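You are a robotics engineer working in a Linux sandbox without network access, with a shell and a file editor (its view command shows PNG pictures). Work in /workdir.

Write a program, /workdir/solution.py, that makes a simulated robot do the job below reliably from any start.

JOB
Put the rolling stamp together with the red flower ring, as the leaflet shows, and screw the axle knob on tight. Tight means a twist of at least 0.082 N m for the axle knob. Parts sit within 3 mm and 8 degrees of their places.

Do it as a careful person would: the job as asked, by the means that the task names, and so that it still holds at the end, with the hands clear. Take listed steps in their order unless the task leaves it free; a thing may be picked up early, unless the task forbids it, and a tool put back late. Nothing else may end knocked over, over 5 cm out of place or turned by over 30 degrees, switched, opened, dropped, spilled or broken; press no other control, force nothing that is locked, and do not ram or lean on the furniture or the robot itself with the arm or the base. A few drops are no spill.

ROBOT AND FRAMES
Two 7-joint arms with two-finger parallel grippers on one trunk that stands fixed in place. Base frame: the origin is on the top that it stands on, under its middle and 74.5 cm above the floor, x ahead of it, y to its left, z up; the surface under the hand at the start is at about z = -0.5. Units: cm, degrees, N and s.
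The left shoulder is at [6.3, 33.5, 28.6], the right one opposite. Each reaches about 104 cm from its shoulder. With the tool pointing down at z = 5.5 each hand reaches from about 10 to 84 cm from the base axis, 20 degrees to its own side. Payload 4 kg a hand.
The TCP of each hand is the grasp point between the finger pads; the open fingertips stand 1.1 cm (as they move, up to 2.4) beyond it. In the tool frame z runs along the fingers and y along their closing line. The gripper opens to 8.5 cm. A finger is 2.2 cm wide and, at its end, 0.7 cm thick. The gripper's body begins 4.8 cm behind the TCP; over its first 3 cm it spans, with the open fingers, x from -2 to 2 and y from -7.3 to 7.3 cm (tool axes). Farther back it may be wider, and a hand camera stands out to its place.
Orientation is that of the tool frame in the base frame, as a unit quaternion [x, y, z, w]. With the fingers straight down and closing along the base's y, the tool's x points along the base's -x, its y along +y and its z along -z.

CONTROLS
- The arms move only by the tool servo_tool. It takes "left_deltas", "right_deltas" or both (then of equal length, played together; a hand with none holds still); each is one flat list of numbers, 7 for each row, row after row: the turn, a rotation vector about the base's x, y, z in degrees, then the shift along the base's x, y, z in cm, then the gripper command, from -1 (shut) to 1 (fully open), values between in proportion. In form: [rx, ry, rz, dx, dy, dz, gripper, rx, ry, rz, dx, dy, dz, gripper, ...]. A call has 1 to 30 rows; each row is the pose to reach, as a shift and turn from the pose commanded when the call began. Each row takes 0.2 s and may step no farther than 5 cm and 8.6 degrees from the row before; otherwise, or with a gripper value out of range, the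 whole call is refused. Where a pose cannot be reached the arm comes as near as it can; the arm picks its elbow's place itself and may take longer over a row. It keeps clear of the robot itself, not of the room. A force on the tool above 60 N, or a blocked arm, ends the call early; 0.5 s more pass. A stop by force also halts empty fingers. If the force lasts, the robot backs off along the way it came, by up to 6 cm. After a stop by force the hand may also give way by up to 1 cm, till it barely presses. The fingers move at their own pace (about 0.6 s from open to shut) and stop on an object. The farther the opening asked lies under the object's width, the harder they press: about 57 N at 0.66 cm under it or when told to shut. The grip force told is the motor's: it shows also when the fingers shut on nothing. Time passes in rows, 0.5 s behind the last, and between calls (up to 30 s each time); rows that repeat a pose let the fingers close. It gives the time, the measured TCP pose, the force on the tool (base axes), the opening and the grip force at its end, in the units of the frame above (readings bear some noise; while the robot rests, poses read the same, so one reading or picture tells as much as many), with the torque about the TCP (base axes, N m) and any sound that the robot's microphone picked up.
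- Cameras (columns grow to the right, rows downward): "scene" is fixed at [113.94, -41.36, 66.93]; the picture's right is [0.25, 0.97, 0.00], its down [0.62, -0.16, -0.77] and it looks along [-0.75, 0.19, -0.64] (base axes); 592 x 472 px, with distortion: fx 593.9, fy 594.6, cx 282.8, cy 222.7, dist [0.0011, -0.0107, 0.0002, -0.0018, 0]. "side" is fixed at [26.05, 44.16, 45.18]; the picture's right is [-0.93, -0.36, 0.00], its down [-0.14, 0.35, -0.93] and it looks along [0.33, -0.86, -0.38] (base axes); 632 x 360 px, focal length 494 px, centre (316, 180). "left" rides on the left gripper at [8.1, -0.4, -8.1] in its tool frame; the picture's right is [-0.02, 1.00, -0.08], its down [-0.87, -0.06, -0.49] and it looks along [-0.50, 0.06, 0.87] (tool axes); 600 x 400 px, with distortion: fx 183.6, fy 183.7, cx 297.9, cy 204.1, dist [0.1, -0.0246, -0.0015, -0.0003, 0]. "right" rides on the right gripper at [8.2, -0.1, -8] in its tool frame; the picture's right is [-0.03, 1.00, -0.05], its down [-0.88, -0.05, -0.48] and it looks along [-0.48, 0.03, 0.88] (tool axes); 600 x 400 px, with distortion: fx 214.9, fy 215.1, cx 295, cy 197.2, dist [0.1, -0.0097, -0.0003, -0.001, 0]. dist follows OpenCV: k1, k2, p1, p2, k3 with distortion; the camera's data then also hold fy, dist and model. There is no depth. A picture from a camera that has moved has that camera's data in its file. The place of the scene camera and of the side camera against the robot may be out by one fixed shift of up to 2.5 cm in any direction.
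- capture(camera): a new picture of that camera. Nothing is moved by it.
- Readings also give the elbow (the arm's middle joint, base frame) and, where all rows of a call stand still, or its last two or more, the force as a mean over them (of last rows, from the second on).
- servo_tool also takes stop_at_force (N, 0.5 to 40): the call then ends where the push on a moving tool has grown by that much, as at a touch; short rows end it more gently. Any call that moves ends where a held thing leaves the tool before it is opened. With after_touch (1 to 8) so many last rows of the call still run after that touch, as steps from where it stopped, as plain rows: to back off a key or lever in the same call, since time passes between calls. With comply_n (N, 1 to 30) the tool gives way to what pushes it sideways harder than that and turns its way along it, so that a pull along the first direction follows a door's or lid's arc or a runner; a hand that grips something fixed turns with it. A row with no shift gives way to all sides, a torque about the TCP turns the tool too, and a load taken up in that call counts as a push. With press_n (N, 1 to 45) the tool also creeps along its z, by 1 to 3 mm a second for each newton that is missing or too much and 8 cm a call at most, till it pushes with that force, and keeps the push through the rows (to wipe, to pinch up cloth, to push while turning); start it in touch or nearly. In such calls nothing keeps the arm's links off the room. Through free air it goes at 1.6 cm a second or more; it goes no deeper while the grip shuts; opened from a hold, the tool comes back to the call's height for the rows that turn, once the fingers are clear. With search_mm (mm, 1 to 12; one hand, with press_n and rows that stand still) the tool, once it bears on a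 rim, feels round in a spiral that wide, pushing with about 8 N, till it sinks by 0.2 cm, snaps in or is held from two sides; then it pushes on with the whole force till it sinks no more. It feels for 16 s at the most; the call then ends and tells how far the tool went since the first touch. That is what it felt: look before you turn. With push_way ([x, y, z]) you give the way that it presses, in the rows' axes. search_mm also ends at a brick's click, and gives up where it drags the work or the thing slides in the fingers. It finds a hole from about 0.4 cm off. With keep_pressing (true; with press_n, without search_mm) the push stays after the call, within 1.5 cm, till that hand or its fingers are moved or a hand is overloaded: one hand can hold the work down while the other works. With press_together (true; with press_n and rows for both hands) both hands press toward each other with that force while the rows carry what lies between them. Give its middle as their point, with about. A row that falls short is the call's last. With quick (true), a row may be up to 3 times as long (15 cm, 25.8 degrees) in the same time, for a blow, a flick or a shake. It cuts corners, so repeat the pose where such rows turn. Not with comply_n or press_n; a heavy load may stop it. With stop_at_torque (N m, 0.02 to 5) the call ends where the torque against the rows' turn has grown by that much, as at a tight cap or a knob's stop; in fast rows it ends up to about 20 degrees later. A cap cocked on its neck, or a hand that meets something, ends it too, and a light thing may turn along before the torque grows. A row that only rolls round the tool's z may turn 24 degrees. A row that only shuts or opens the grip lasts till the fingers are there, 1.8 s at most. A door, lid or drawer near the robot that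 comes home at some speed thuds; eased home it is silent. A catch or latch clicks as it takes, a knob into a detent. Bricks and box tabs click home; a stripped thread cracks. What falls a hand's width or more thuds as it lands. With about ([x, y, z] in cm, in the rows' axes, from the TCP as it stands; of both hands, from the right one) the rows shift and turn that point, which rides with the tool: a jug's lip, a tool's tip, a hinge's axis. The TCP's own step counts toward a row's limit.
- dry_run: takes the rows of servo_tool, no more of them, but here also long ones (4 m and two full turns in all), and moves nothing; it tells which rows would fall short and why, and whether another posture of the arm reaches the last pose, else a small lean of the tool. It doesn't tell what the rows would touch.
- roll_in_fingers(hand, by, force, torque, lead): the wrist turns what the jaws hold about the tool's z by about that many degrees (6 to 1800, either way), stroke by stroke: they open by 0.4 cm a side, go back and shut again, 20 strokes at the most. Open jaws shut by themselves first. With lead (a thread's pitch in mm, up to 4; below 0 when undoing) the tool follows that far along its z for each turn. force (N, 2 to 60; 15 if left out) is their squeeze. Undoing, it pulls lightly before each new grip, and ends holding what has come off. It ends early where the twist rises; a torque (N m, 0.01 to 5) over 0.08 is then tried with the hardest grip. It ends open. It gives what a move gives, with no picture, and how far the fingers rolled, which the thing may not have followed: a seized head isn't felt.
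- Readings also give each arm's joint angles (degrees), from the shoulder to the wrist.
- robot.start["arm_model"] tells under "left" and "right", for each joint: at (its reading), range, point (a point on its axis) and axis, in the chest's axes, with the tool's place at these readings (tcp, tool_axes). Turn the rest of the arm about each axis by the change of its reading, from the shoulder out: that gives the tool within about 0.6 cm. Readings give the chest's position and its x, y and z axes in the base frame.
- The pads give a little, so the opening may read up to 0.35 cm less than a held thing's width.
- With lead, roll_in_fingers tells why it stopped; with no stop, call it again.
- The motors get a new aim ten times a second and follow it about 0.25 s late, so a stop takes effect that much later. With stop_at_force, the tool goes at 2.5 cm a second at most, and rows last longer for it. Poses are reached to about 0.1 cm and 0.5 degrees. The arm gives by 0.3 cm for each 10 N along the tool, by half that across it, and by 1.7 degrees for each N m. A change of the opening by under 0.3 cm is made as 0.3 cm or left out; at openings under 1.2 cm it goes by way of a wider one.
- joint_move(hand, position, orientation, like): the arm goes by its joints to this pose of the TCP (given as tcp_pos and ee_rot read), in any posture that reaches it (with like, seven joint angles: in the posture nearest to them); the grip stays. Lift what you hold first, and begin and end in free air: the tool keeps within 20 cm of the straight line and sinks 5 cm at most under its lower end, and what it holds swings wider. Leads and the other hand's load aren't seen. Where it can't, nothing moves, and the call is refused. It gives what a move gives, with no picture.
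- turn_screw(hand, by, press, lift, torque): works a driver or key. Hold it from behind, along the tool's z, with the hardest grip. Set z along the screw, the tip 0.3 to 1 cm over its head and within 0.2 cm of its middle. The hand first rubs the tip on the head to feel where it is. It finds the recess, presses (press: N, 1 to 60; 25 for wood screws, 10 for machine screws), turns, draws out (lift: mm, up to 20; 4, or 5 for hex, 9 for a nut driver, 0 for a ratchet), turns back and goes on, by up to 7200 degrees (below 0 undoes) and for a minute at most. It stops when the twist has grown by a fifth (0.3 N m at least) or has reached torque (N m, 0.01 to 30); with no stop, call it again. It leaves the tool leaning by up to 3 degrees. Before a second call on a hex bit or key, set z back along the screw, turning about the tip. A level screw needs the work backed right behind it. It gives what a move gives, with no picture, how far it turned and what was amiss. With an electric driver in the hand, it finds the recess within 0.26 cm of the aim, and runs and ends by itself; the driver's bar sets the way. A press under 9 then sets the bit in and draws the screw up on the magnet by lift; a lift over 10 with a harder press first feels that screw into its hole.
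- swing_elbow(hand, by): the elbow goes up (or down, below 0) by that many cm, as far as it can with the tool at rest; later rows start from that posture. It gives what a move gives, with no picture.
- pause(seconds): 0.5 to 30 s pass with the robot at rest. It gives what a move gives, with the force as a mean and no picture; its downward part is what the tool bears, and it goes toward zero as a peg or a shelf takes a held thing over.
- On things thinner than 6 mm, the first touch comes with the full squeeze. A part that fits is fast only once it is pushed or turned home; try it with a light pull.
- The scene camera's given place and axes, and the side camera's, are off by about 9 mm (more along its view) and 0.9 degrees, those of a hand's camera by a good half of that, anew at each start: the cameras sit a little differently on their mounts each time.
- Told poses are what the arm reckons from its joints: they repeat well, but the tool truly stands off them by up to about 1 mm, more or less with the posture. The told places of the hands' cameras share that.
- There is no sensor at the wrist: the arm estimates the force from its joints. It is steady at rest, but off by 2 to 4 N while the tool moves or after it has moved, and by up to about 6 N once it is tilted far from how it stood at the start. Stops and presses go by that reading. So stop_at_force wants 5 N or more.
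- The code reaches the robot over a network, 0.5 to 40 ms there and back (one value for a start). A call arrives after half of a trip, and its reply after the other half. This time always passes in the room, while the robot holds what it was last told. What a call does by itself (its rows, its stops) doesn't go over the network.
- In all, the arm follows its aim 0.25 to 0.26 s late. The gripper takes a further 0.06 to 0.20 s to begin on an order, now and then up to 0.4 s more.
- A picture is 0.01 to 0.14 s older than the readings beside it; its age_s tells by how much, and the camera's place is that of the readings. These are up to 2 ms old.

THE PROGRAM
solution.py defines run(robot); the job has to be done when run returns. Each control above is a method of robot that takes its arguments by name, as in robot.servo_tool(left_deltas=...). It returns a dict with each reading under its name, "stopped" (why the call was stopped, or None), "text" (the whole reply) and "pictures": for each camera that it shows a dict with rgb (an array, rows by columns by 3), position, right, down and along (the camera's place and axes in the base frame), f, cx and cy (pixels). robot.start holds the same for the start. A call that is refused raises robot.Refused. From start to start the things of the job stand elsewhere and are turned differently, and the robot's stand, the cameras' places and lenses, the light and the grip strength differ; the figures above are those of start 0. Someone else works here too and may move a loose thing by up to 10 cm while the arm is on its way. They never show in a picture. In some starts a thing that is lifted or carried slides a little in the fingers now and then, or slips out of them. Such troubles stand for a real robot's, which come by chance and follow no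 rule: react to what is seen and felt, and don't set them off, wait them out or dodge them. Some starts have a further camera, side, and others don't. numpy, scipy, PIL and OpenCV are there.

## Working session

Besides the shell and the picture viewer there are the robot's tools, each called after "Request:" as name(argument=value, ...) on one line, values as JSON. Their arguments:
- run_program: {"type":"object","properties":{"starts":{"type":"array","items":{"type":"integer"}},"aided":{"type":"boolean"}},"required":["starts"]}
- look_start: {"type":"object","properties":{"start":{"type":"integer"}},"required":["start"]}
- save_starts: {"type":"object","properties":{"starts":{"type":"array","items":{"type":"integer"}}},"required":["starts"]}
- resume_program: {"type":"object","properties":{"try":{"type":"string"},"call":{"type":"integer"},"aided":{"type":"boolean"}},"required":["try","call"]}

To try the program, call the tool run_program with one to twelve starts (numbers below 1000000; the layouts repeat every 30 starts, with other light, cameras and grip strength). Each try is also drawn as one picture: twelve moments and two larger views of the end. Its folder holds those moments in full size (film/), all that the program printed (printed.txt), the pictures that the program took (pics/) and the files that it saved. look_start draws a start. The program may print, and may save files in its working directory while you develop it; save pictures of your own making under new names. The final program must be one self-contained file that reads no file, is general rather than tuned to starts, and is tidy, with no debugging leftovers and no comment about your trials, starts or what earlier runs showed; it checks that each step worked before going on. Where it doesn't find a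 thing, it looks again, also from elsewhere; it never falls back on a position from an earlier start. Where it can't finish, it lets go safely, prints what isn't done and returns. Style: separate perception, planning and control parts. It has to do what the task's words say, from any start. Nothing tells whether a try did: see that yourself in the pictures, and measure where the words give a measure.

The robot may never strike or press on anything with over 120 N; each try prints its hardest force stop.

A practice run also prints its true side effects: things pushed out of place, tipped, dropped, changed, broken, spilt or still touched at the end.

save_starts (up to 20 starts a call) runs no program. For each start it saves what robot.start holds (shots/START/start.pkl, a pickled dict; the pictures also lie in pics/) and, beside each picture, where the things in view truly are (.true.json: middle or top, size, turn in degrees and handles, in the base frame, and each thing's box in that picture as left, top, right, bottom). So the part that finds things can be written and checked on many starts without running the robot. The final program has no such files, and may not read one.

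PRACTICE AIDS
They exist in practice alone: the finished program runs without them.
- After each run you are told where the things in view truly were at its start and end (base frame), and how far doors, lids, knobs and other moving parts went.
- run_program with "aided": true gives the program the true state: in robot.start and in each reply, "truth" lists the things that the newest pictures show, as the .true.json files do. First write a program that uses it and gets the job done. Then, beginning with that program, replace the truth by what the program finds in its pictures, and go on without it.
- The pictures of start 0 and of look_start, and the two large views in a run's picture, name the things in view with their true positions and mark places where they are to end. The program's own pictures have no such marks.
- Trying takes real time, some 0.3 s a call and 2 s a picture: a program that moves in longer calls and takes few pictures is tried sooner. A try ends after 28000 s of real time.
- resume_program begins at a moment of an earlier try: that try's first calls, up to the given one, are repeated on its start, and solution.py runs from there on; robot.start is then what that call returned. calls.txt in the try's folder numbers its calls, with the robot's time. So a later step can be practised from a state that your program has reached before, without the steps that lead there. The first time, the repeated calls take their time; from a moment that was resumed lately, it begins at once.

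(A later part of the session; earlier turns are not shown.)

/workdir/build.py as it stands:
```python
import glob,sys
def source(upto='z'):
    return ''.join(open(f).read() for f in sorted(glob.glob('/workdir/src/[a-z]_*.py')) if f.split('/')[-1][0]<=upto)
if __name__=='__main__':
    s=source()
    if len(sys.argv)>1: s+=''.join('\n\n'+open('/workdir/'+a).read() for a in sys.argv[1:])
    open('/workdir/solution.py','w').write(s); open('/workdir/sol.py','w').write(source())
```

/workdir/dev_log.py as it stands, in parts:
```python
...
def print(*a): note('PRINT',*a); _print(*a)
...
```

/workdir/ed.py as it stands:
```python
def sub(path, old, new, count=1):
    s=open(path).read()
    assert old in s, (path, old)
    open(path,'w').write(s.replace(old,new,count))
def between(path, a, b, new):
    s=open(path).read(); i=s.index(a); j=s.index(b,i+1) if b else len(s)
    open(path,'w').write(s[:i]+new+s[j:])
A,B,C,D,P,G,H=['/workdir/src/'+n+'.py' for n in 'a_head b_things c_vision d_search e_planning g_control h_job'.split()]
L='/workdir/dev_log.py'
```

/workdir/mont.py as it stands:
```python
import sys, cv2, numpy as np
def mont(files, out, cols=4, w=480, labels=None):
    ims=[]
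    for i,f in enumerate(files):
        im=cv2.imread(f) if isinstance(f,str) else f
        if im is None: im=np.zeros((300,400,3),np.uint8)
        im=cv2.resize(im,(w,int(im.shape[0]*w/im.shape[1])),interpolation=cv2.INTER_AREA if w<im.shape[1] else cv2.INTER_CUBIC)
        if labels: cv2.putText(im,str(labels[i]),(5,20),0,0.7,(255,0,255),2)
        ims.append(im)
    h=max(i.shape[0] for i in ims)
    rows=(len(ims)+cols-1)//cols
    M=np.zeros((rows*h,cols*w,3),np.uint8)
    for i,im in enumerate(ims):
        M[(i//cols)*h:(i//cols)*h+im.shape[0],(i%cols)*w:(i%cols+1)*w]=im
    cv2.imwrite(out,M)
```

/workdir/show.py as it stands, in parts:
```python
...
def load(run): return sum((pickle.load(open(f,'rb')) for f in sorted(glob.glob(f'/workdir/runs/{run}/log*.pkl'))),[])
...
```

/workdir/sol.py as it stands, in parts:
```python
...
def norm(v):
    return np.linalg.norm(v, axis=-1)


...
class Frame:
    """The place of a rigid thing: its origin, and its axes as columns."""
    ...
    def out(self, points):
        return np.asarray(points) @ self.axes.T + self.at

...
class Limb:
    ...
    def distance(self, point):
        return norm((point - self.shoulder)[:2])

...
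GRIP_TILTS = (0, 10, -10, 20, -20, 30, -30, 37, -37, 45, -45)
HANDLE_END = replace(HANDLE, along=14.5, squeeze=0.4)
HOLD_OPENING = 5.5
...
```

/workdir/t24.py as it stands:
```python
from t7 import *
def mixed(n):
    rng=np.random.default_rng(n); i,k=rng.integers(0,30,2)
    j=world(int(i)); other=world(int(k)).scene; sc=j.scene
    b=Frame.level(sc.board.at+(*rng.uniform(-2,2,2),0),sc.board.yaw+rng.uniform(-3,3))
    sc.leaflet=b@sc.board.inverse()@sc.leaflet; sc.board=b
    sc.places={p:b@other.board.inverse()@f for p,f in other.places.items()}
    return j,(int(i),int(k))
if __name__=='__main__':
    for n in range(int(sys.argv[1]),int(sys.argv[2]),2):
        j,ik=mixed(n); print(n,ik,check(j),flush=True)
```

```bash
cd /workdir && export OMP_NUM_THREADS=1 && python - <<'E'
from ed import *
sub(P,"HANDLE_END = ","GRIP_SKEWS = (0, 15, -15, 30, -30)     # between the jaws and the handle's sides\nHANDLE_END = ")
E
python build.py dev_log.py; (python t7.py 0 > o0.txt & python t7.py 1 > o1.txt; wait); cat o0.txt o1.txt | sort -n;  (timeout 500 python t24.py 0 400 > o0.txt &  timeout 500 python t24.py 1 400 > o1.txt; wait); cat o0.txt o1.txt | wc -l; grep -h "NO\|SKEW\|TWO" o0.txt o1.txt
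```

```text
0 r  stroke 150 off -80 | 0 0 0 -10 0 0.4s
1 r move 1 cm -165 deg (tilt 0) stroke 150 off -116 | -10 30 0 0 0 5.2s
2 l move 8 cm -15 deg (tilt 0) stroke 150 off 102 | 0 0 -10 -30 0 0.7s
3 l  stroke 150 off 125 | 0 0 -30 -20 -20 0.5s
4 l  stroke 150 off 132 | 0 -20 0 0 -10 0.4s
5 r  stroke 150 off -128 | 10 0 0 0 0 0.4s
6 l move 10 cm -135 deg (tilt 0) stroke 150 off 125 | 0 -20 0 0 0 1.1s
7 l move 6 cm -75 deg (tilt 0) stroke 150 off 73 | 10 0 0 0 0 2.7s
8 r move 13 cm 0 deg (tilt 10) stroke 150 off -127 | 0 0 0 0 0 0.5s
9 l  stroke 150 off 127 | 0 0 0 0 0 0.4s
10 r move 2 cm 15 deg (tilt 0) stroke 150 off -70 | 0 0 0 0 0 0.9s
11 r move 6 cm -30 deg (tilt 0) stroke 150 off -129 | 20 0 0 0 20 2.8s
12 l  stroke 150 off 122 | 0 0 -20 0 -20 0.7s
13 l move 17 cm 30 deg (tilt -10) stroke 150 off 132 | 0 0 0 -20 0 0.8s
14 l  stroke 150 off 129 | 0 0 0 -10 -20 0.4s
15 l move 23 cm -60 deg (tilt 0) stroke 150 off 68 | 20 0 0 0 0 2.1s
16 r move 12 cm -30 deg (tilt 10) stroke 150 off -73 | 0 0 0 -20 0 0.5s
17 l  stroke 150 off 123 | 30 0 0 0 0 0.4s
18 l move 4 cm -120 deg (tilt 0) stroke 150 off 129 | 0 0 0 0 0 1.1s
19 l  stroke 150 off 72 | 0 -20 0 0 0 0.5s
20 r move 4 cm 30 deg (tilt 0) stroke 150 off -76 | 0 0 0 -10 0 0.9s
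21 r move 9 cm -30 deg (tilt 0) stroke 150 off -130 | 0 0 0 0 0 0.6s
22 r  stroke 150 off -116 | 0 10 0 0 0 0.4s
23 l move 1 cm 135 deg (tilt 0) stroke 150 off 126 | 0 -10 0 0 -30 1.1s
24 r move 5 cm -30 deg (tilt 0) stroke 150 off -130 | 0 0 0 0 0 0.5s
25 l move 1 cm 60 deg (tilt 0) stroke 150 off -131 | 0 0 0 -10 0 0.6s
26 l move 1 cm -90 deg (tilt 0) stroke 150 off 77 | 0 0 30 0 10 1.8s
27 l move 0 cm -15 deg (tilt 0) stroke 150 off 73 | 0 0 -20 0 0 0.7s
28 l move 2 cm 45 deg (tilt 0) stroke 150 off 126 | 0 0 0 0 -20 0.6s
29 l  stroke 150 off 107 | 0 20 0 0 0 0.8s
400
6 (13, 16) l move 10 cm 45 deg (tilt 0) stroke 150 off 124 | 0 0 0 NONE(12) 0 0.6s
12 (18, 7) l move 3 cm -45 deg (tilt 0) stroke 130 off 67 | NONE(75) 0 0 0 0 2.0s
94 (1, 7) r move 3 cm 90 deg (tilt 0) stroke 150 off -75 | NONE(65) 0 0 0 0 2.0s
206 (16, 25) r move 36 cm -15 deg (tilt 30 SKEW) stroke 150 off -74 | 0 0 0 0 0 1.0s
252 (25, 16) l move 1 cm 15 deg (tilt 0) stroke 150 off -132 | 0 0 0 NONE(12) 0 0.5s
262 (22, 25) r move 36 cm -15 deg (tilt 30 SKEW) stroke 150 off -69 | 0 0 0 0 0 0.9s
288 (6, 22) l move 2 cm 30 deg (tilt 0) stroke 150 off 127 | -20 0 0 NONE(6) -20 0.6s
378 (19, 16) l move 1 cm 15 deg (tilt 0) stroke 150 off -131 | 0 0 0 NONE(14) 0 2.0s
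382 (0, 7) r move 1 cm 120 deg (tilt 0) stroke 150 off -72 | NONE(54) 0 0 0 0 2.5s
17 (22, 25) r move 36 cm -15 deg (tilt 20 SKEW) stroke 150 off -77 | 0 0 0 0 0 0.9s
63 (13, 16) l move 10 cm 45 deg (tilt 0) stroke 150 off 132 | 0 0 0 NONE(12) 0 0.6s
95 (13, 16) l move 10 cm 45 deg (tilt 0) stroke 150 off 133 | 0 0 0 NONE(12) 0 0.6s
135 (14, 16) l move 6 cm 30 deg (tilt 0) stroke 150 off 125 | 0 0 0 NONE(8) 0 0.6s
157 (1, 7) r move 3 cm 90 deg (tilt 0) stroke 150 off -67 | NONE(66) 0 0 0 0 2.0s
217 (22, 25) r move 35 cm 45 deg (tilt 37 SKEW) stroke 150 off -103 | 0 0 0 0 0 0.8s
219 (4, 20) l move 6 cm -120 deg (tilt 0) stroke 150 off 69 | 0 -20 0 NONE(17) 0 5.7s
231 (6, 16) l move 10 cm 45 deg (tilt 0) stroke 150 off 127 | 0 0 0 NONE(11) 0 0.7s
251 (2, 16) l move 4 cm 15 deg (tilt 0) stroke 150 off -132 | 0 0 0 NONE(16) 0 0.5s
259 (6, 17) NO STATION 2s
```

```bash
cd /workdir && cat > dev_skew.py <<'E'
_lw=lengthwise
def lengthwise(limb,handle,part,tilts=GRIP_TILTS,skews=(0,)):
    r=_lw(limb,handle,part,tilts,skews)
    if len(skews)>1 and len(tilts)>1 and limb.distance(handle.out((9.5,0,0)))>50:
        r=_lw(limb,handle,part,(30,37,-30,-37),(30,-30))+[(c+40,h,t) for c,h,t in r]
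    return r
E
python build.py dev_log.py dev_skew.py
```

```text
(no output)
```

Request:
run_program(starts=[114,115,116,121,122,123,126,127,128,131,135,136], aided=true)

```text
start 114: the program ran to its end; ended at 519 s after 264 calls; force stops 0; side effects: none; picture: runs/036_start114/film.png
truly, at the start (base frame, cm): roller handle middle [62.0, -36.2, 3.1], turned -155.0 degrees; spacer middle [69.1, -38.5, 0.3], turned 158.0 degrees; roller drum middle [74.0, -43.4, 1.3], turned -19.0 degrees; flower ring middle [51.2, -15.9, 1.1], turned 11.0 degrees; side disc middle [40.6, -37.4, 0.4], turned 42.0 degrees; axle knob middle [36.5, -8.2, 0.4], turned 119.0 degrees; rolling stamp leaflet middle [28.4, -52.4, 12.3], turned 129.0 degrees; dot ring middle [55.5, -48.5, 1.1], turned 132.0 degrees; project board middle [49.4, -31.2, -0.6], turned 132.0 degrees
truly, at the end (base frame, cm): roller handle middle [56.1, -32.2, 3.1], turned 175.0 degrees; spacer middle [63.8, -32.8, 0.8], turned -153.0 degrees; roller drum middle [63.8, -32.8, 2.8], turned 35.0 degrees; flower ring middle [63.8, -32.8, 3.0], turned 33.0 degrees; side disc middle [63.8, -32.8, 5.0], turned 94.0 degrees; axle knob middle [63.8, -32.8, 6.3], turned 126.0 degrees; rolling stamp leaflet middle [28.4, -52.4, 12.3], turned 129.0 degrees; dot ring middle [55.5, -48.5, 1.1], turned 132.0 degrees; project board middle [49.4, -31.2, -0.6], turned 132.0 degrees
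The stamp is put together and its axle knob is tight.
calls 264 pics 46 clock 518.5 real 1189

start 115: the program ran to its end; ended at 558 s after 289 calls; force stops 0; side effects: none; picture: runs/036_start115/film.png
truly, at the start (base frame, cm): roller handle middle [66.1, 36.1, 3.8], turned 133.0 degrees; spacer middle [50.5, 38.0, 0.9], turned 114.0 degrees; roller drum middle [49.8, 17.5, 2.0], turned 38.0 degrees; flower ring middle [38.4, 34.5, 1.7], turned -147.0 degrees; side disc middle [27.9, 22.2, 1.0], turned -156.0 degrees; axle knob middle [43.5, 24.5, 1.1], turned 31.0 degrees; rolling stamp leaflet middle [40.9, -6.5, 13.0], turned -164.0 degrees; project board middle [46.8, 25.1, 0.1], turned -172.0 degrees
truly, at the end (base frame, cm): roller handle middle [62.3, 33.2, 3.8], turned -165.0 degrees; spacer middle [69.7, 35.3, 1.4], turned -175.0 degrees; roller drum middle [69.7, 35.3, 3.5], turned 123.0 degrees; flower ring middle [69.7, 35.3, 3.6], turned -83.0 degrees; side disc middle [69.6, 35.3, 5.6], turned -67.0 degrees; axle knob middle [69.7, 35.3, 7.0], turned 117.0 degrees; rolling stamp leaflet middle [40.9, -6.5, 13.0], turned -164.0 degrees
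The stamp is put together and its axle knob is tight.
calls 289 pics 49 clock 557.9 real 1231

start 116: the program ran to its end; ended at 540 s after 283 calls; force stops 0; side effects: none; picture: runs/036_start116/film.png
truly, at the start (base frame, cm): roller handle middle [59.7, 24.0, 3.9], turned 19.0 degrees; spacer middle [63.4, 4.2, 1.0], turned 78.0 degrees; roller drum middle [44.4, 25.8, 2.1], turned -131.0 degrees; flower ring middle [86.1, 5.8, 1.9], turned -157.0 degrees; side disc middle [38.5, 9.6, 1.1], turned -28.0 degrees; axle knob middle [81.2, 16.5, 1.2], turned 156.0 degrees; rolling stamp leaflet middle [57.1, -17.7, 13.1], turned -168.0 degrees; project board middle [62.0, 16.1, 0.2], turned 171.0 degrees
truly, at the end (base frame, cm): roller handle middle [55.1, 19.6, 3.9], turned -72.0 degrees; spacer middle [52.7, 26.9, 1.5], turned 116.0 degrees; roller drum middle [52.7, 26.9, 3.6], turned -115.0 degrees; flower ring middle [52.7, 26.9, 3.8], turned -112.0 degrees; side disc middle [52.7, 26.8, 5.7], turned 20.0 degrees; axle knob middle [52.7, 26.9, 7.1], turned -178.0 degrees; rolling stamp leaflet middle [57.1, -17.7, 13.1], turned -168.0 degrees
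The stamp is put together and its axle knob is tight.
calls 283 pics 52 clock 539.8 real 1119

start 121: the program ran to its end; ended at 578 s after 314 calls; force stops 0; side effects: none; picture: runs/036_start121/film.png
truly, at the start (base frame, cm): roller handle middle [55.0, -21.0, 3.9], turned -35.0 degrees; spacer middle [69.5, -9.8, 0.7], turned 68.0 degrees; roller drum middle [88.3, -22.8, 2.1], turned 16.0 degrees; flower ring middle [56.0, -6.7, 1.9], turned -5.0 degrees; side disc middle [40.8, -5.6, 1.2], turned 160.0 degrees; axle knob middle [51.1, 0.6, 1.2], turned -49.0 degrees; rolling stamp leaflet middle [45.9, -44.2, 13.1], turned 149.0 degrees; project board middle [60.5, -20.5, 0.2], turned 148.0 degrees
truly, at the end (base frame, cm): roller handle middle [48.9, -18.1, 3.9], turned 101.0 degrees; spacer middle [50.3, -25.6, 1.6], turned 30.0 degrees; roller drum middle [50.3, -25.6, 3.6], turned 41.0 degrees; flower ring middle [50.3, -25.5, 3.8], turned -4.0 degrees; side disc middle [50.3, -25.6, 5.8], turned 146.0 degrees; axle knob middle [50.3, -25.6, 7.1], turned -51.0 degrees; rolling stamp leaflet middle [45.9, -44.2, 13.1], turned 149.0 degrees; project board middle [60.5, -20.4, 0.2], turned 148.0 degrees
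the flower ring has slid in the fingers; trying again
The stamp is put together and its axle knob is tight.
calls 314 pics 58 clock 578.1 real 1224

start 122: the program ran to its end; ended at 253 s after 138 calls; force stops 0; side effects: none; picture: runs/036_start122/film.png
truly, at the start (base frame, cm): roller handle middle [40.0, 46.3, 3.5], turned -48.0 degrees; spacer middle [53.7, 35.8, 0.7], turned 134.0 degrees; roller drum middle [59.9, 54.4, 1.7], turned 37.0 degrees; flower ring middle [27.8, 36.7, 1.5], turned -20.0 degrees; side disc middle [21.3, 34.0, 0.8], turned 119.0 degrees; axle knob middle [53.6, 51.6, 0.8], turned 36.0 degrees; project board middle [49.2, 42.1, -0.2], turned -139.0 degrees; rolling stamp leaflet middle [72.7, 20.7, 12.7], turned -151.0 degrees
truly, at the end (base frame, cm): roller handle middle [40.0, 37.0, 3.5], turned -63.0 degrees; spacer middle [36.6, 43.9, 1.2], turned -177.0 degrees; roller drum middle [36.6, 43.9, 3.2], turned 54.0 degrees; flower ring middle [36.5, 43.8, 3.4], turned 52.0 degrees; side disc middle [21.3, 34.0, 0.8], turned 119.0 degrees; axle knob middle [53.6, 51.6, 0.8], turned 36.0 degrees; project board middle [49.2, 42.1, -0.2], turned -139.0 degrees
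the side disc is out of reach; trying again
the side disc is out of reach; trying again
the side disc is out of reach; trying again
the side disc is out of reach; trying again
the side disc is out of reach; trying again
the side disc is out of reach; trying again
the side disc is out of reach; trying again
the side disc is out of reach. Not done: putting on the side disc, putting on the axle knob, screwing the axle knob tight.
calls 138 pics 33 clock 252.5 real 424

start 123: the program ran to its end; ended at 538 s after 286 calls; force stops 0; side effects: none; picture: runs/036_start123/film.png
truly, at the start (base frame, cm): roller handle middle [40.8, 49.2, 3.2], turned -108.0 degrees; spacer middle [52.5, 39.4, 0.4], turned 163.0 degrees; roller drum middle [53.2, 59.1, 1.4], turned 58.0 degrees; flower ring middle [16.4, 38.3, 1.2], turned -14.0 degrees; side disc middle [28.0, 31.7, 0.5], turned 61.0 degrees; axle knob middle [19.2, 45.8, 0.5], turned 59.0 degrees; project board middle [42.4, 47.7, -0.5], turned -151.0 degrees; dot ring middle [60.7, 49.7, 1.2], turned -151.0 degrees; rolling stamp leaflet middle [63.0, 23.2, 12.4], turned -147.0 degrees
truly, at the end (base frame, cm): roller handle middle [40.9, 49.2, 3.2], turned -108.0 degrees; spacer middle [43.3, 56.5, 0.9], turned 171.0 degrees; roller drum middle [43.3, 56.4, 2.9], turned 46.0 degrees; flower ring middle [43.3, 56.4, 3.1], turned -9.0 degrees; side disc middle [43.3, 56.4, 5.1], turned 82.0 degrees; axle knob middle [43.3, 56.4, 6.4], turned 32.0 degrees; project board middle [42.4, 47.7, -0.5], turned -151.0 degrees; dot ring middle [60.7, 49.7, 1.2], turned -151.0 degrees
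The stamp is put together and its axle knob is tight.
calls 286 pics 53 clock 537.7 real 1198

start 126: the program ran to its end; ended at 536 s after 282 calls; force stops 0; side effects: none; picture: runs/036_start126/film.png
truly, at the start (base frame, cm): roller handle middle [43.9, 51.3, 3.5], turned 40.0 degrees; spacer middle [61.5, 63.4, 0.7], turned -74.0 degrees; roller drum middle [20.5, 44.6, 1.8], turned 108.0 degrees; flower ring middle [30.2, 53.7, 1.5], turned -52.0 degrees; side disc middle [34.0, 32.6, 0.8], turned -53.0 degrees; axle knob middle [51.3, 42.9, 0.9], turned 28.0 degrees; project board middle [41.3, 49.2, -0.1], turned -143.0 degrees; rolling stamp leaflet middle [45.4, 17.9, 12.8], turned -140.0 degrees; dot ring middle [59.1, 53.9, 1.5], turned -143.0 degrees
truly, at the end (base frame, cm): roller handle middle [37.9, 48.6, 3.5], turned -98.0 degrees; spacer middle [39.0, 56.2, 1.2], turned -72.0 degrees; roller drum middle [39.0, 56.2, 3.3], turned 99.0 degrees; flower ring middle [38.9, 56.2, 3.4], turned -62.0 degrees; side disc middle [39.0, 56.2, 5.4], turned -69.0 degrees; axle knob middle [39.0, 56.2, 6.7], turned 47.0 degrees; project board middle [41.3, 49.2, -0.1], turned -143.0 degrees; rolling stamp leaflet middle [45.4, 17.9, 12.8], turned -140.0 degrees; dot ring middle [59.1, 53.9, 1.5], turned -143.0 degrees
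The stamp is put together and its axle knob is tight.
calls 282 pics 52 clock 536.2 real 1072

start 127: the program ran to its end; ended at 550 s after 295 calls; force stops 0; side effects: none; picture: runs/036_start127/film.png
truly, at the start (base frame, cm): roller handle middle [52.0, 30.1, 3.6], turned 21.0 degrees; spacer middle [79.0, 21.2, 0.1], turned 81.0 degrees; roller drum middle [30.1, 22.7, 1.8], turned 10.0 degrees; flower ring middle [51.3, 39.4, 1.6], turned 116.0 degrees; side disc middle [32.5, 14.1, 0.9], turned 170.0 degrees; axle knob middle [67.3, 37.8, 0.9], turned 178.0 degrees; rolling stamp leaflet middle [59.2, -1.7, 12.8], turned -165.0 degrees; project board middle [51.8, 31.2, -0.1], turned -161.0 degrees
truly, at the end (base frame, cm): roller handle middle [47.0, 26.2, 3.6], turned -57.0 degrees; spacer middle [42.9, 32.6, 1.3], turned 106.0 degrees; roller drum middle [42.9, 32.6, 3.3], turned 35.0 degrees; flower ring middle [42.9, 32.5, 3.5], turned 124.0 degrees; side disc middle [42.9, 32.6, 5.5], turned -139.0 degrees; axle knob middle [42.8, 32.6, 6.8], turned -174.0 degrees; project board middle [51.8, 31.2, -0.1], turned -161.0 degrees; rolling stamp leaflet middle [59.2, -1.7, 12.8], turned -165.0 degrees
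the left hand did not arrive (stopped in row 7 (left hand): the held thing left the tool; the commanded pose is now the measured one); trying again
the drum is not on the axle; trying again
The stamp is put together and its axle knob is tight.
calls 295 pics 56 clock 550.2 real 1150

start 128: the program ran to its end; ended at 529 s after 269 calls; force stops 0; side effects: none; picture: runs/036_start128/film.png
truly, at the start (base frame, cm): roller handle middle [79.3, -29.4, 3.5], turned 153.0 degrees; spacer middle [45.9, -32.3, 0.7], turned 49.0 degrees; roller drum middle [74.0, -42.5, 1.7], turned 10.0 degrees; flower ring middle [56.3, -11.2, 1.5], turned 159.0 degrees; side disc middle [49.6, -21.4, 0.8], turned -139.0 degrees; axle knob middle [34.3, -10.4, 0.8], turned 91.0 degrees; rolling stamp leaflet middle [41.3, -51.4, 12.8], turned 134.0 degrees; dot ring middle [63.8, -41.3, 1.5], turned 142.0 degrees; project board middle [54.8, -25.2, -0.2], turned 142.0 degrees
truly, at the end (base frame, cm): roller handle middle [66.5, -30.3, 3.5], turned 166.0 degrees; spacer middle [73.9, -32.2, 1.2], turned 82.0 degrees; roller drum middle [73.9, -32.3, 3.2], turned 51.0 degrees; flower ring middle [73.8, -32.3, 3.4], turned 169.0 degrees; side disc middle [73.9, -32.2, 5.4], turned -111.0 degrees; axle knob middle [73.9, -32.2, 6.7], turned 89.0 degrees; rolling stamp leaflet middle [41.3, -51.4, 12.8], turned 134.0 degrees; dot ring middle [63.8, -41.3, 1.5], turned 142.0 degrees; project board middle [54.8, -25.2, -0.2], turned 142.0 degrees
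The stamp is put together and its axle knob is tight.
calls 269 pics 46 clock 528.5 real 1230

start 131: the program ran to its end; ended at 564 s after 298 calls; force stops 0; side effects: none; picture: runs/036_start131/film.png
truly, at the start (base frame, cm): roller handle middle [60.6, -5.8, 3.8], turned -132.0 degrees; spacer middle [85.8, -18.7, 1.0], turned 36.0 degrees; roller drum middle [67.1, -22.1, 2.0], turned 153.0 degrees; flower ring middle [48.5, 2.5, 1.8], turned 110.0 degrees; side disc middle [43.6, -3.9, 1.1], turned -137.0 degrees; axle knob middle [82.8, -16.2, 1.1], turned -141.0 degrees; rolling stamp leaflet middle [41.8, -40.7, 13.0], turned 150.0 degrees; project board middle [66.0, -18.7, 0.1], turned 142.0 degrees; dot ring middle [75.1, -34.7, 1.8], turned 142.0 degrees
truly, at the end (base frame, cm): roller handle middle [58.5, -8.8, 3.8], turned -162.0 degrees; spacer middle [65.9, -6.4, 1.5], turned 107.0 degrees; roller drum middle [65.9, -6.4, 3.5], turned -150.0 degrees; flower ring middle [65.8, -6.4, 3.7], turned 138.0 degrees; side disc middle [65.9, -6.4, 5.7], turned -108.0 degrees; axle knob middle [65.8, -6.4, 7.0], turned -80.0 degrees; rolling stamp leaflet middle [41.8, -40.7, 13.0], turned 150.0 degrees; project board middle [66.0, -18.7, 0.1], turned 142.0 degrees
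The stamp is put together and its axle knob is tight.
calls 298 pics 52 clock 563.6 real 1253

start 135: the program ran to its end; ended at 512 s after 317 calls; force stops 0; side effects: none; picture: runs/036_start135/film.png
truly, at the start (base frame, cm): roller handle middle [64.0, 12.8, 4.0], turned 17.0 degrees; spacer middle [84.8, 15.1, 1.2], turned -123.0 degrees; roller drum middle [50.4, 29.7, 2.2], turned -48.0 degrees; flower ring middle [61.1, 22.5, 2.0], turned 142.0 degrees; side disc middle [45.9, 11.0, 1.3], turned 125.0 degrees; axle knob middle [53.7, 4.7, 1.3], turned -167.0 degrees; rolling stamp leaflet middle [60.4, -10.5, 13.2], turned -179.0 degrees; project board middle [62.4, 16.6, 0.3], turned 178.0 degrees
truly, at the end (base frame, cm): roller handle middle [49.1, 18.6, 4.0], turned -44.0 degrees; spacer middle [43.5, 23.9, 1.7], turned -77.0 degrees; roller drum middle [43.6, 23.9, 3.7], turned -14.0 degrees; flower ring middle [43.6, 23.9, 3.9], turned 178.0 degrees; side disc middle [45.9, 11.0, 1.3], turned 125.0 degrees; axle knob middle [53.7, 4.7, 1.3], turned -167.0 degrees; rolling stamp leaflet middle [60.4, -10.5, 13.2], turned -179.0 degrees
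the side disc was not found; trying again
the side disc was not found; trying again
the side disc was not found; trying again
the side disc was not found; trying again
the side disc was not found; trying again
the side disc was not found; trying again
the side disc was not found; trying again
the side disc was not found. Not done: putting on the side disc, putting on the axle knob, screwing the axle knob tight.
calls 317 pics 121 clock 511.8 real 641

start 136: the program ran to its end; ended at 549 s after 295 calls; force stops 0; side effects: none; picture: runs/036_start136/film.png
truly, at the start (base frame, cm): roller handle middle [77.0, -20.3, 3.8], turned 134.0 degrees; spacer middle [66.8, -25.4, 0.9], turned -44.0 degrees; roller drum middle [58.8, -3.9, 2.0], turned -84.0 degrees; flower ring middle [60.3, -27.8, 1.8], turned -109.0 degrees; side disc middle [42.7, 6.8, 0.9], turned -179.0 degrees; axle knob middle [58.1, -19.6, 1.1], turned 18.0 degrees; rolling stamp leaflet middle [49.1, -44.8, 13.0], turned 149.0 degrees; project board middle [61.5, -17.0, 0.1], turned 152.0 degrees; dot ring middle [73.1, -31.3, 1.8], turned 152.0 degrees
truly, at the end (base frame, cm): roller handle middle [60.8, -14.4, 3.8], turned 162.0 degrees; spacer middle [68.1, -16.7, 1.4], turned -12.0 degrees; roller drum middle [68.1, -16.7, 3.5], turned -73.0 degrees; flower ring middle [68.1, -16.7, 3.7], turned -85.0 degrees; side disc middle [68.1, -16.7, 5.6], turned -113.0 degrees; axle knob middle [68.1, -16.7, 7.0], turned 31.0 degrees; rolling stamp leaflet middle [49.1, -44.8, 13.0], turned 149.0 degrees; project board middle [61.5, -17.1, 0.1], turned 152.0 degrees
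The stamp is put together and its axle knob is tight.
calls 295 pics 53 clock 548.8 real 1202
```

```bash
cd /workdir && export OMP_NUM_THREADS=1 && cat show.py dbg.py; grep -n "measure side\|PRINT" runs/036_start122/trace.txt runs/036_start135/trace.txt | cut -c1-170 | head -24; cat > t29.py <<'E'
from dbg import *
from show import load
import sys
for d in sys.argv[1:]:
    L=load(d); last=None
    for e in L:
        p=(e['places'] or {}).get('side disc')
        if p is not None and (last is None or norm(p[0]-last)>1e-3):
            last=p[0]; print(d,e['n'],p[0].round(2),'tilt %.1f'%Frame(*p).tilt,'board',e['board'][0].round(2),round(Frame(*e['board']).yaw,1))
E
python t29.py 036_start122 036_start135
```

```text
import sys
from dbg import *
PN={p.name:p for p in NAMES.values()}
def load(run): return sum((pickle.load(open(f,'rb')) for f in sorted(glob.glob(f'/workdir/runs/{run}/log*.pkl'))),[])
def view_of(e):
    m=Mount(); m.error=e['mount']; return mkview(e,m)
def scene_of(e):
    sc=Scene(Frame(*e['board']),Frame(*e['leaflet'])); sc.places={PN[n]:Frame(*f) for n,f in e['places'].items()}; sc.stacked={PN[n]:(e['stacked'][n] if isinstance(e['stacked'],dict) else PN[n].seat) for n in e['stacked']}; return sc
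def annotate(e,k=1.5):
    v=view_of(e); im=np.asarray(e['pic']['rgb'],np.uint8)[...,::-1].copy(); im=(255*(im/255.)**0.8).astype(np.uint8); im=cv2.resize(im,None,fx=k,fy=k,interpolation=cv2.INTER_CUBIC)
    if e['board']:
        sc=scene_of(e); B=[(sc.shape(p),f) for p,f in sc.places.items()]
        if e['part']: B.append((PN[e['part']].shape,v.tool@Frame(*e['held'])))
        for sh,f in B:
            p,_=Outline.of(sh,f,v).seen(f,v)
            for q in ((p+0.5)*k-0.5)[::2]: cv2.circle(im,(int(q[0]*4),int(q[1]*4)),3,(0,255,0),-1,cv2.LINE_AA,2)
    return im
if __name__=='__main__':
    L=load(sys.argv[1]); a,b=int(sys.argv[2]),int(sys.argv[3]); E=[e for e in L if a<=e['n']<=b]
    cols=2 if len(E)<=4 else 3
    mont([annotate(e) for e in E],'v/a.png',cols,900 if cols==2 else 660,[f"{e['n']} {e['stack'][-2:]}" for e in E])
import numpy as np, cv2, pickle
from sol import *
from mont import mont
def toolframe(r,h): return Frame(np.array(r[h+'_tcp_pos'],float),Rotation.from_quat(r[h+'_ee_rot']).as_matrix())
def mkview(e,mount):
    h=e['h']; return View(e['pic'],mount,toolframe(e['r'],h),e['r'][h+'_gripper_width'])
def draw(view,shape,place,half=55,k=4,mask=True):
    c=view.project(place.out(shape.height/2*UP)); 
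    M=np.float32([[k,0,k*(half-c[0])],[0,k,k*(half-c[1])]])
    im=cv2.warpAffine(np.clip(view.rgb,0,255).astype(np.uint8)[...,::-1].copy(),M,(int(2*half*k),)*2,flags=cv2.INTER_CUBIC)
    im=(255*(im/255.)**0.7).astype(np.uint8)
    if mask:
        m=cv2.warpAffine(view.clear,M,(int(2*half*k),)*2); cs,_=cv2.findContours(m,cv2.RETR_LIST,cv2.CHAIN_APPROX_NONE); cv2.drawContours(im,cs,-1,(255,200,0),1)
    p,n=Outline.of(shape,place,view).seen(place,view)
    for q in (p-c+half)*k: cv2.circle(im,(int(q[0]*4),int(q[1]*4)),4,(0,255,0),-1,cv2.LINE_AA,2)
    return im
NAMES={'roller handle':HANDLE,'spacer':SPACER,'roller drum':DRUM,'flower ring':RING,'side disc':DISC,'axle knob':KNOB,'dot ring':SPARE_RING}
def truth_frames(T):
    out={}
    for n,t in T.items():
        at=vec(*t['centre'][:2],t['foot_top_z'][0])
        if n=='roller handle': at=at-7.65*way(t['yaw'])
        if n=='project board': at[2]=t['foot_top_z'][1]
        if 'leaflet' in n: at=at-9.65*way(t['yaw']+90)
        out[n]=Frame.level(at,t['yaw'])
    return out
def resid(shape,pl,v):
    o=Outline.of(shape,pl,v); p,n=o.seen(pl,v); f,w=find_edges(v,p,n,2.0); r=((f-p)*n).sum(1)
    return least_squares(lambda q:w*(n@q[:2]+q[2]-r),[0,0,0],loss='cauchy',f_scale=0.3).x
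import glob
def logs(pat='01[345]_*'):
    for f in sorted(glob.glob(f'/workdir/runs/{pat}/log.pkl')):
        L=pickle.load(open(f,'rb'))
        if any(e['tag']=='survey' for e in L): yield f.split('/')[-2],L
runs/036_start122/trace.txt:161:PRINT the side disc is out of reach; trying again
runs/036_start122/trace.txt:163:PRINT the side disc is out of reach; trying again
runs/036_start122/trace.txt:165:PRINT the side disc is out of reach; trying again
runs/036_start122/trace.txt:167:PRINT the side disc is out of reach; trying again
runs/036_start122/trace.txt:169:PRINT the side disc is out of reach; trying again
runs/036_start122/trace.txt:171:PRINT the side disc is out of reach; trying again
runs/036_start122/trace.txt:173:PRINT the side disc is out of reach; trying again
runs/036_start122/trace.txt:175:PRINT the side disc is out of reach. Not done: putting on the side disc, putting on the axle knob, screwing the axle knob tight.
runs/036_start135/trace.txt:167:   measure side disc None
runs/036_start135/trace.txt:187:PRINT the side disc was not found; trying again
runs/036_start135/trace.txt:192:   measure side disc None
runs/036_start135/trace.txt:212:PRINT the side disc was not found; trying again
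runs/036_start135/trace.txt:217:   measure side disc None
runs/036_start135/trace.txt:237:PRINT the side disc was not found; trying again
runs/036_start135/trace.txt:242:   measure side disc None
runs/036_start135/trace.txt:262:PRINT the side disc was not found; trying again
runs/036_start135/trace.txt:267:   measure side disc None
runs/036_start135/trace.txt:288:PRINT the side disc was not found; trying again
runs/036_start135/trace.txt:293:   measure side disc None
runs/036_start135/trace.txt:313:PRINT the side disc was not found; trying again
runs/036_start135/trace.txt:318:   measure side disc None
runs/036_start135/trace.txt:339:PRINT the side disc was not found; trying again
runs/036_start135/trace.txt:344:   measure side disc None
runs/036_start135/trace.txt:364:PRINT the side disc was not found. Not done: putting on the side disc, putting on the axle knob, screwing the axle knob tight.
036_start122 26 [20.83 33.99 -0.53] tilt 0.0 board [49.25 42.14  0.14] -139.0
036_start135 25 [55.1 28.6  0. ] tilt 0.0 board [62.5  16.51  0.5 ] 178.3
```

```bash
cd /workdir && export OMP_NUM_THREADS=1 && python show.py 036_start135 8 24 && cp v/a.png v/b.png && python show.py 036_start122 8 25
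```

```text
(no output)
```

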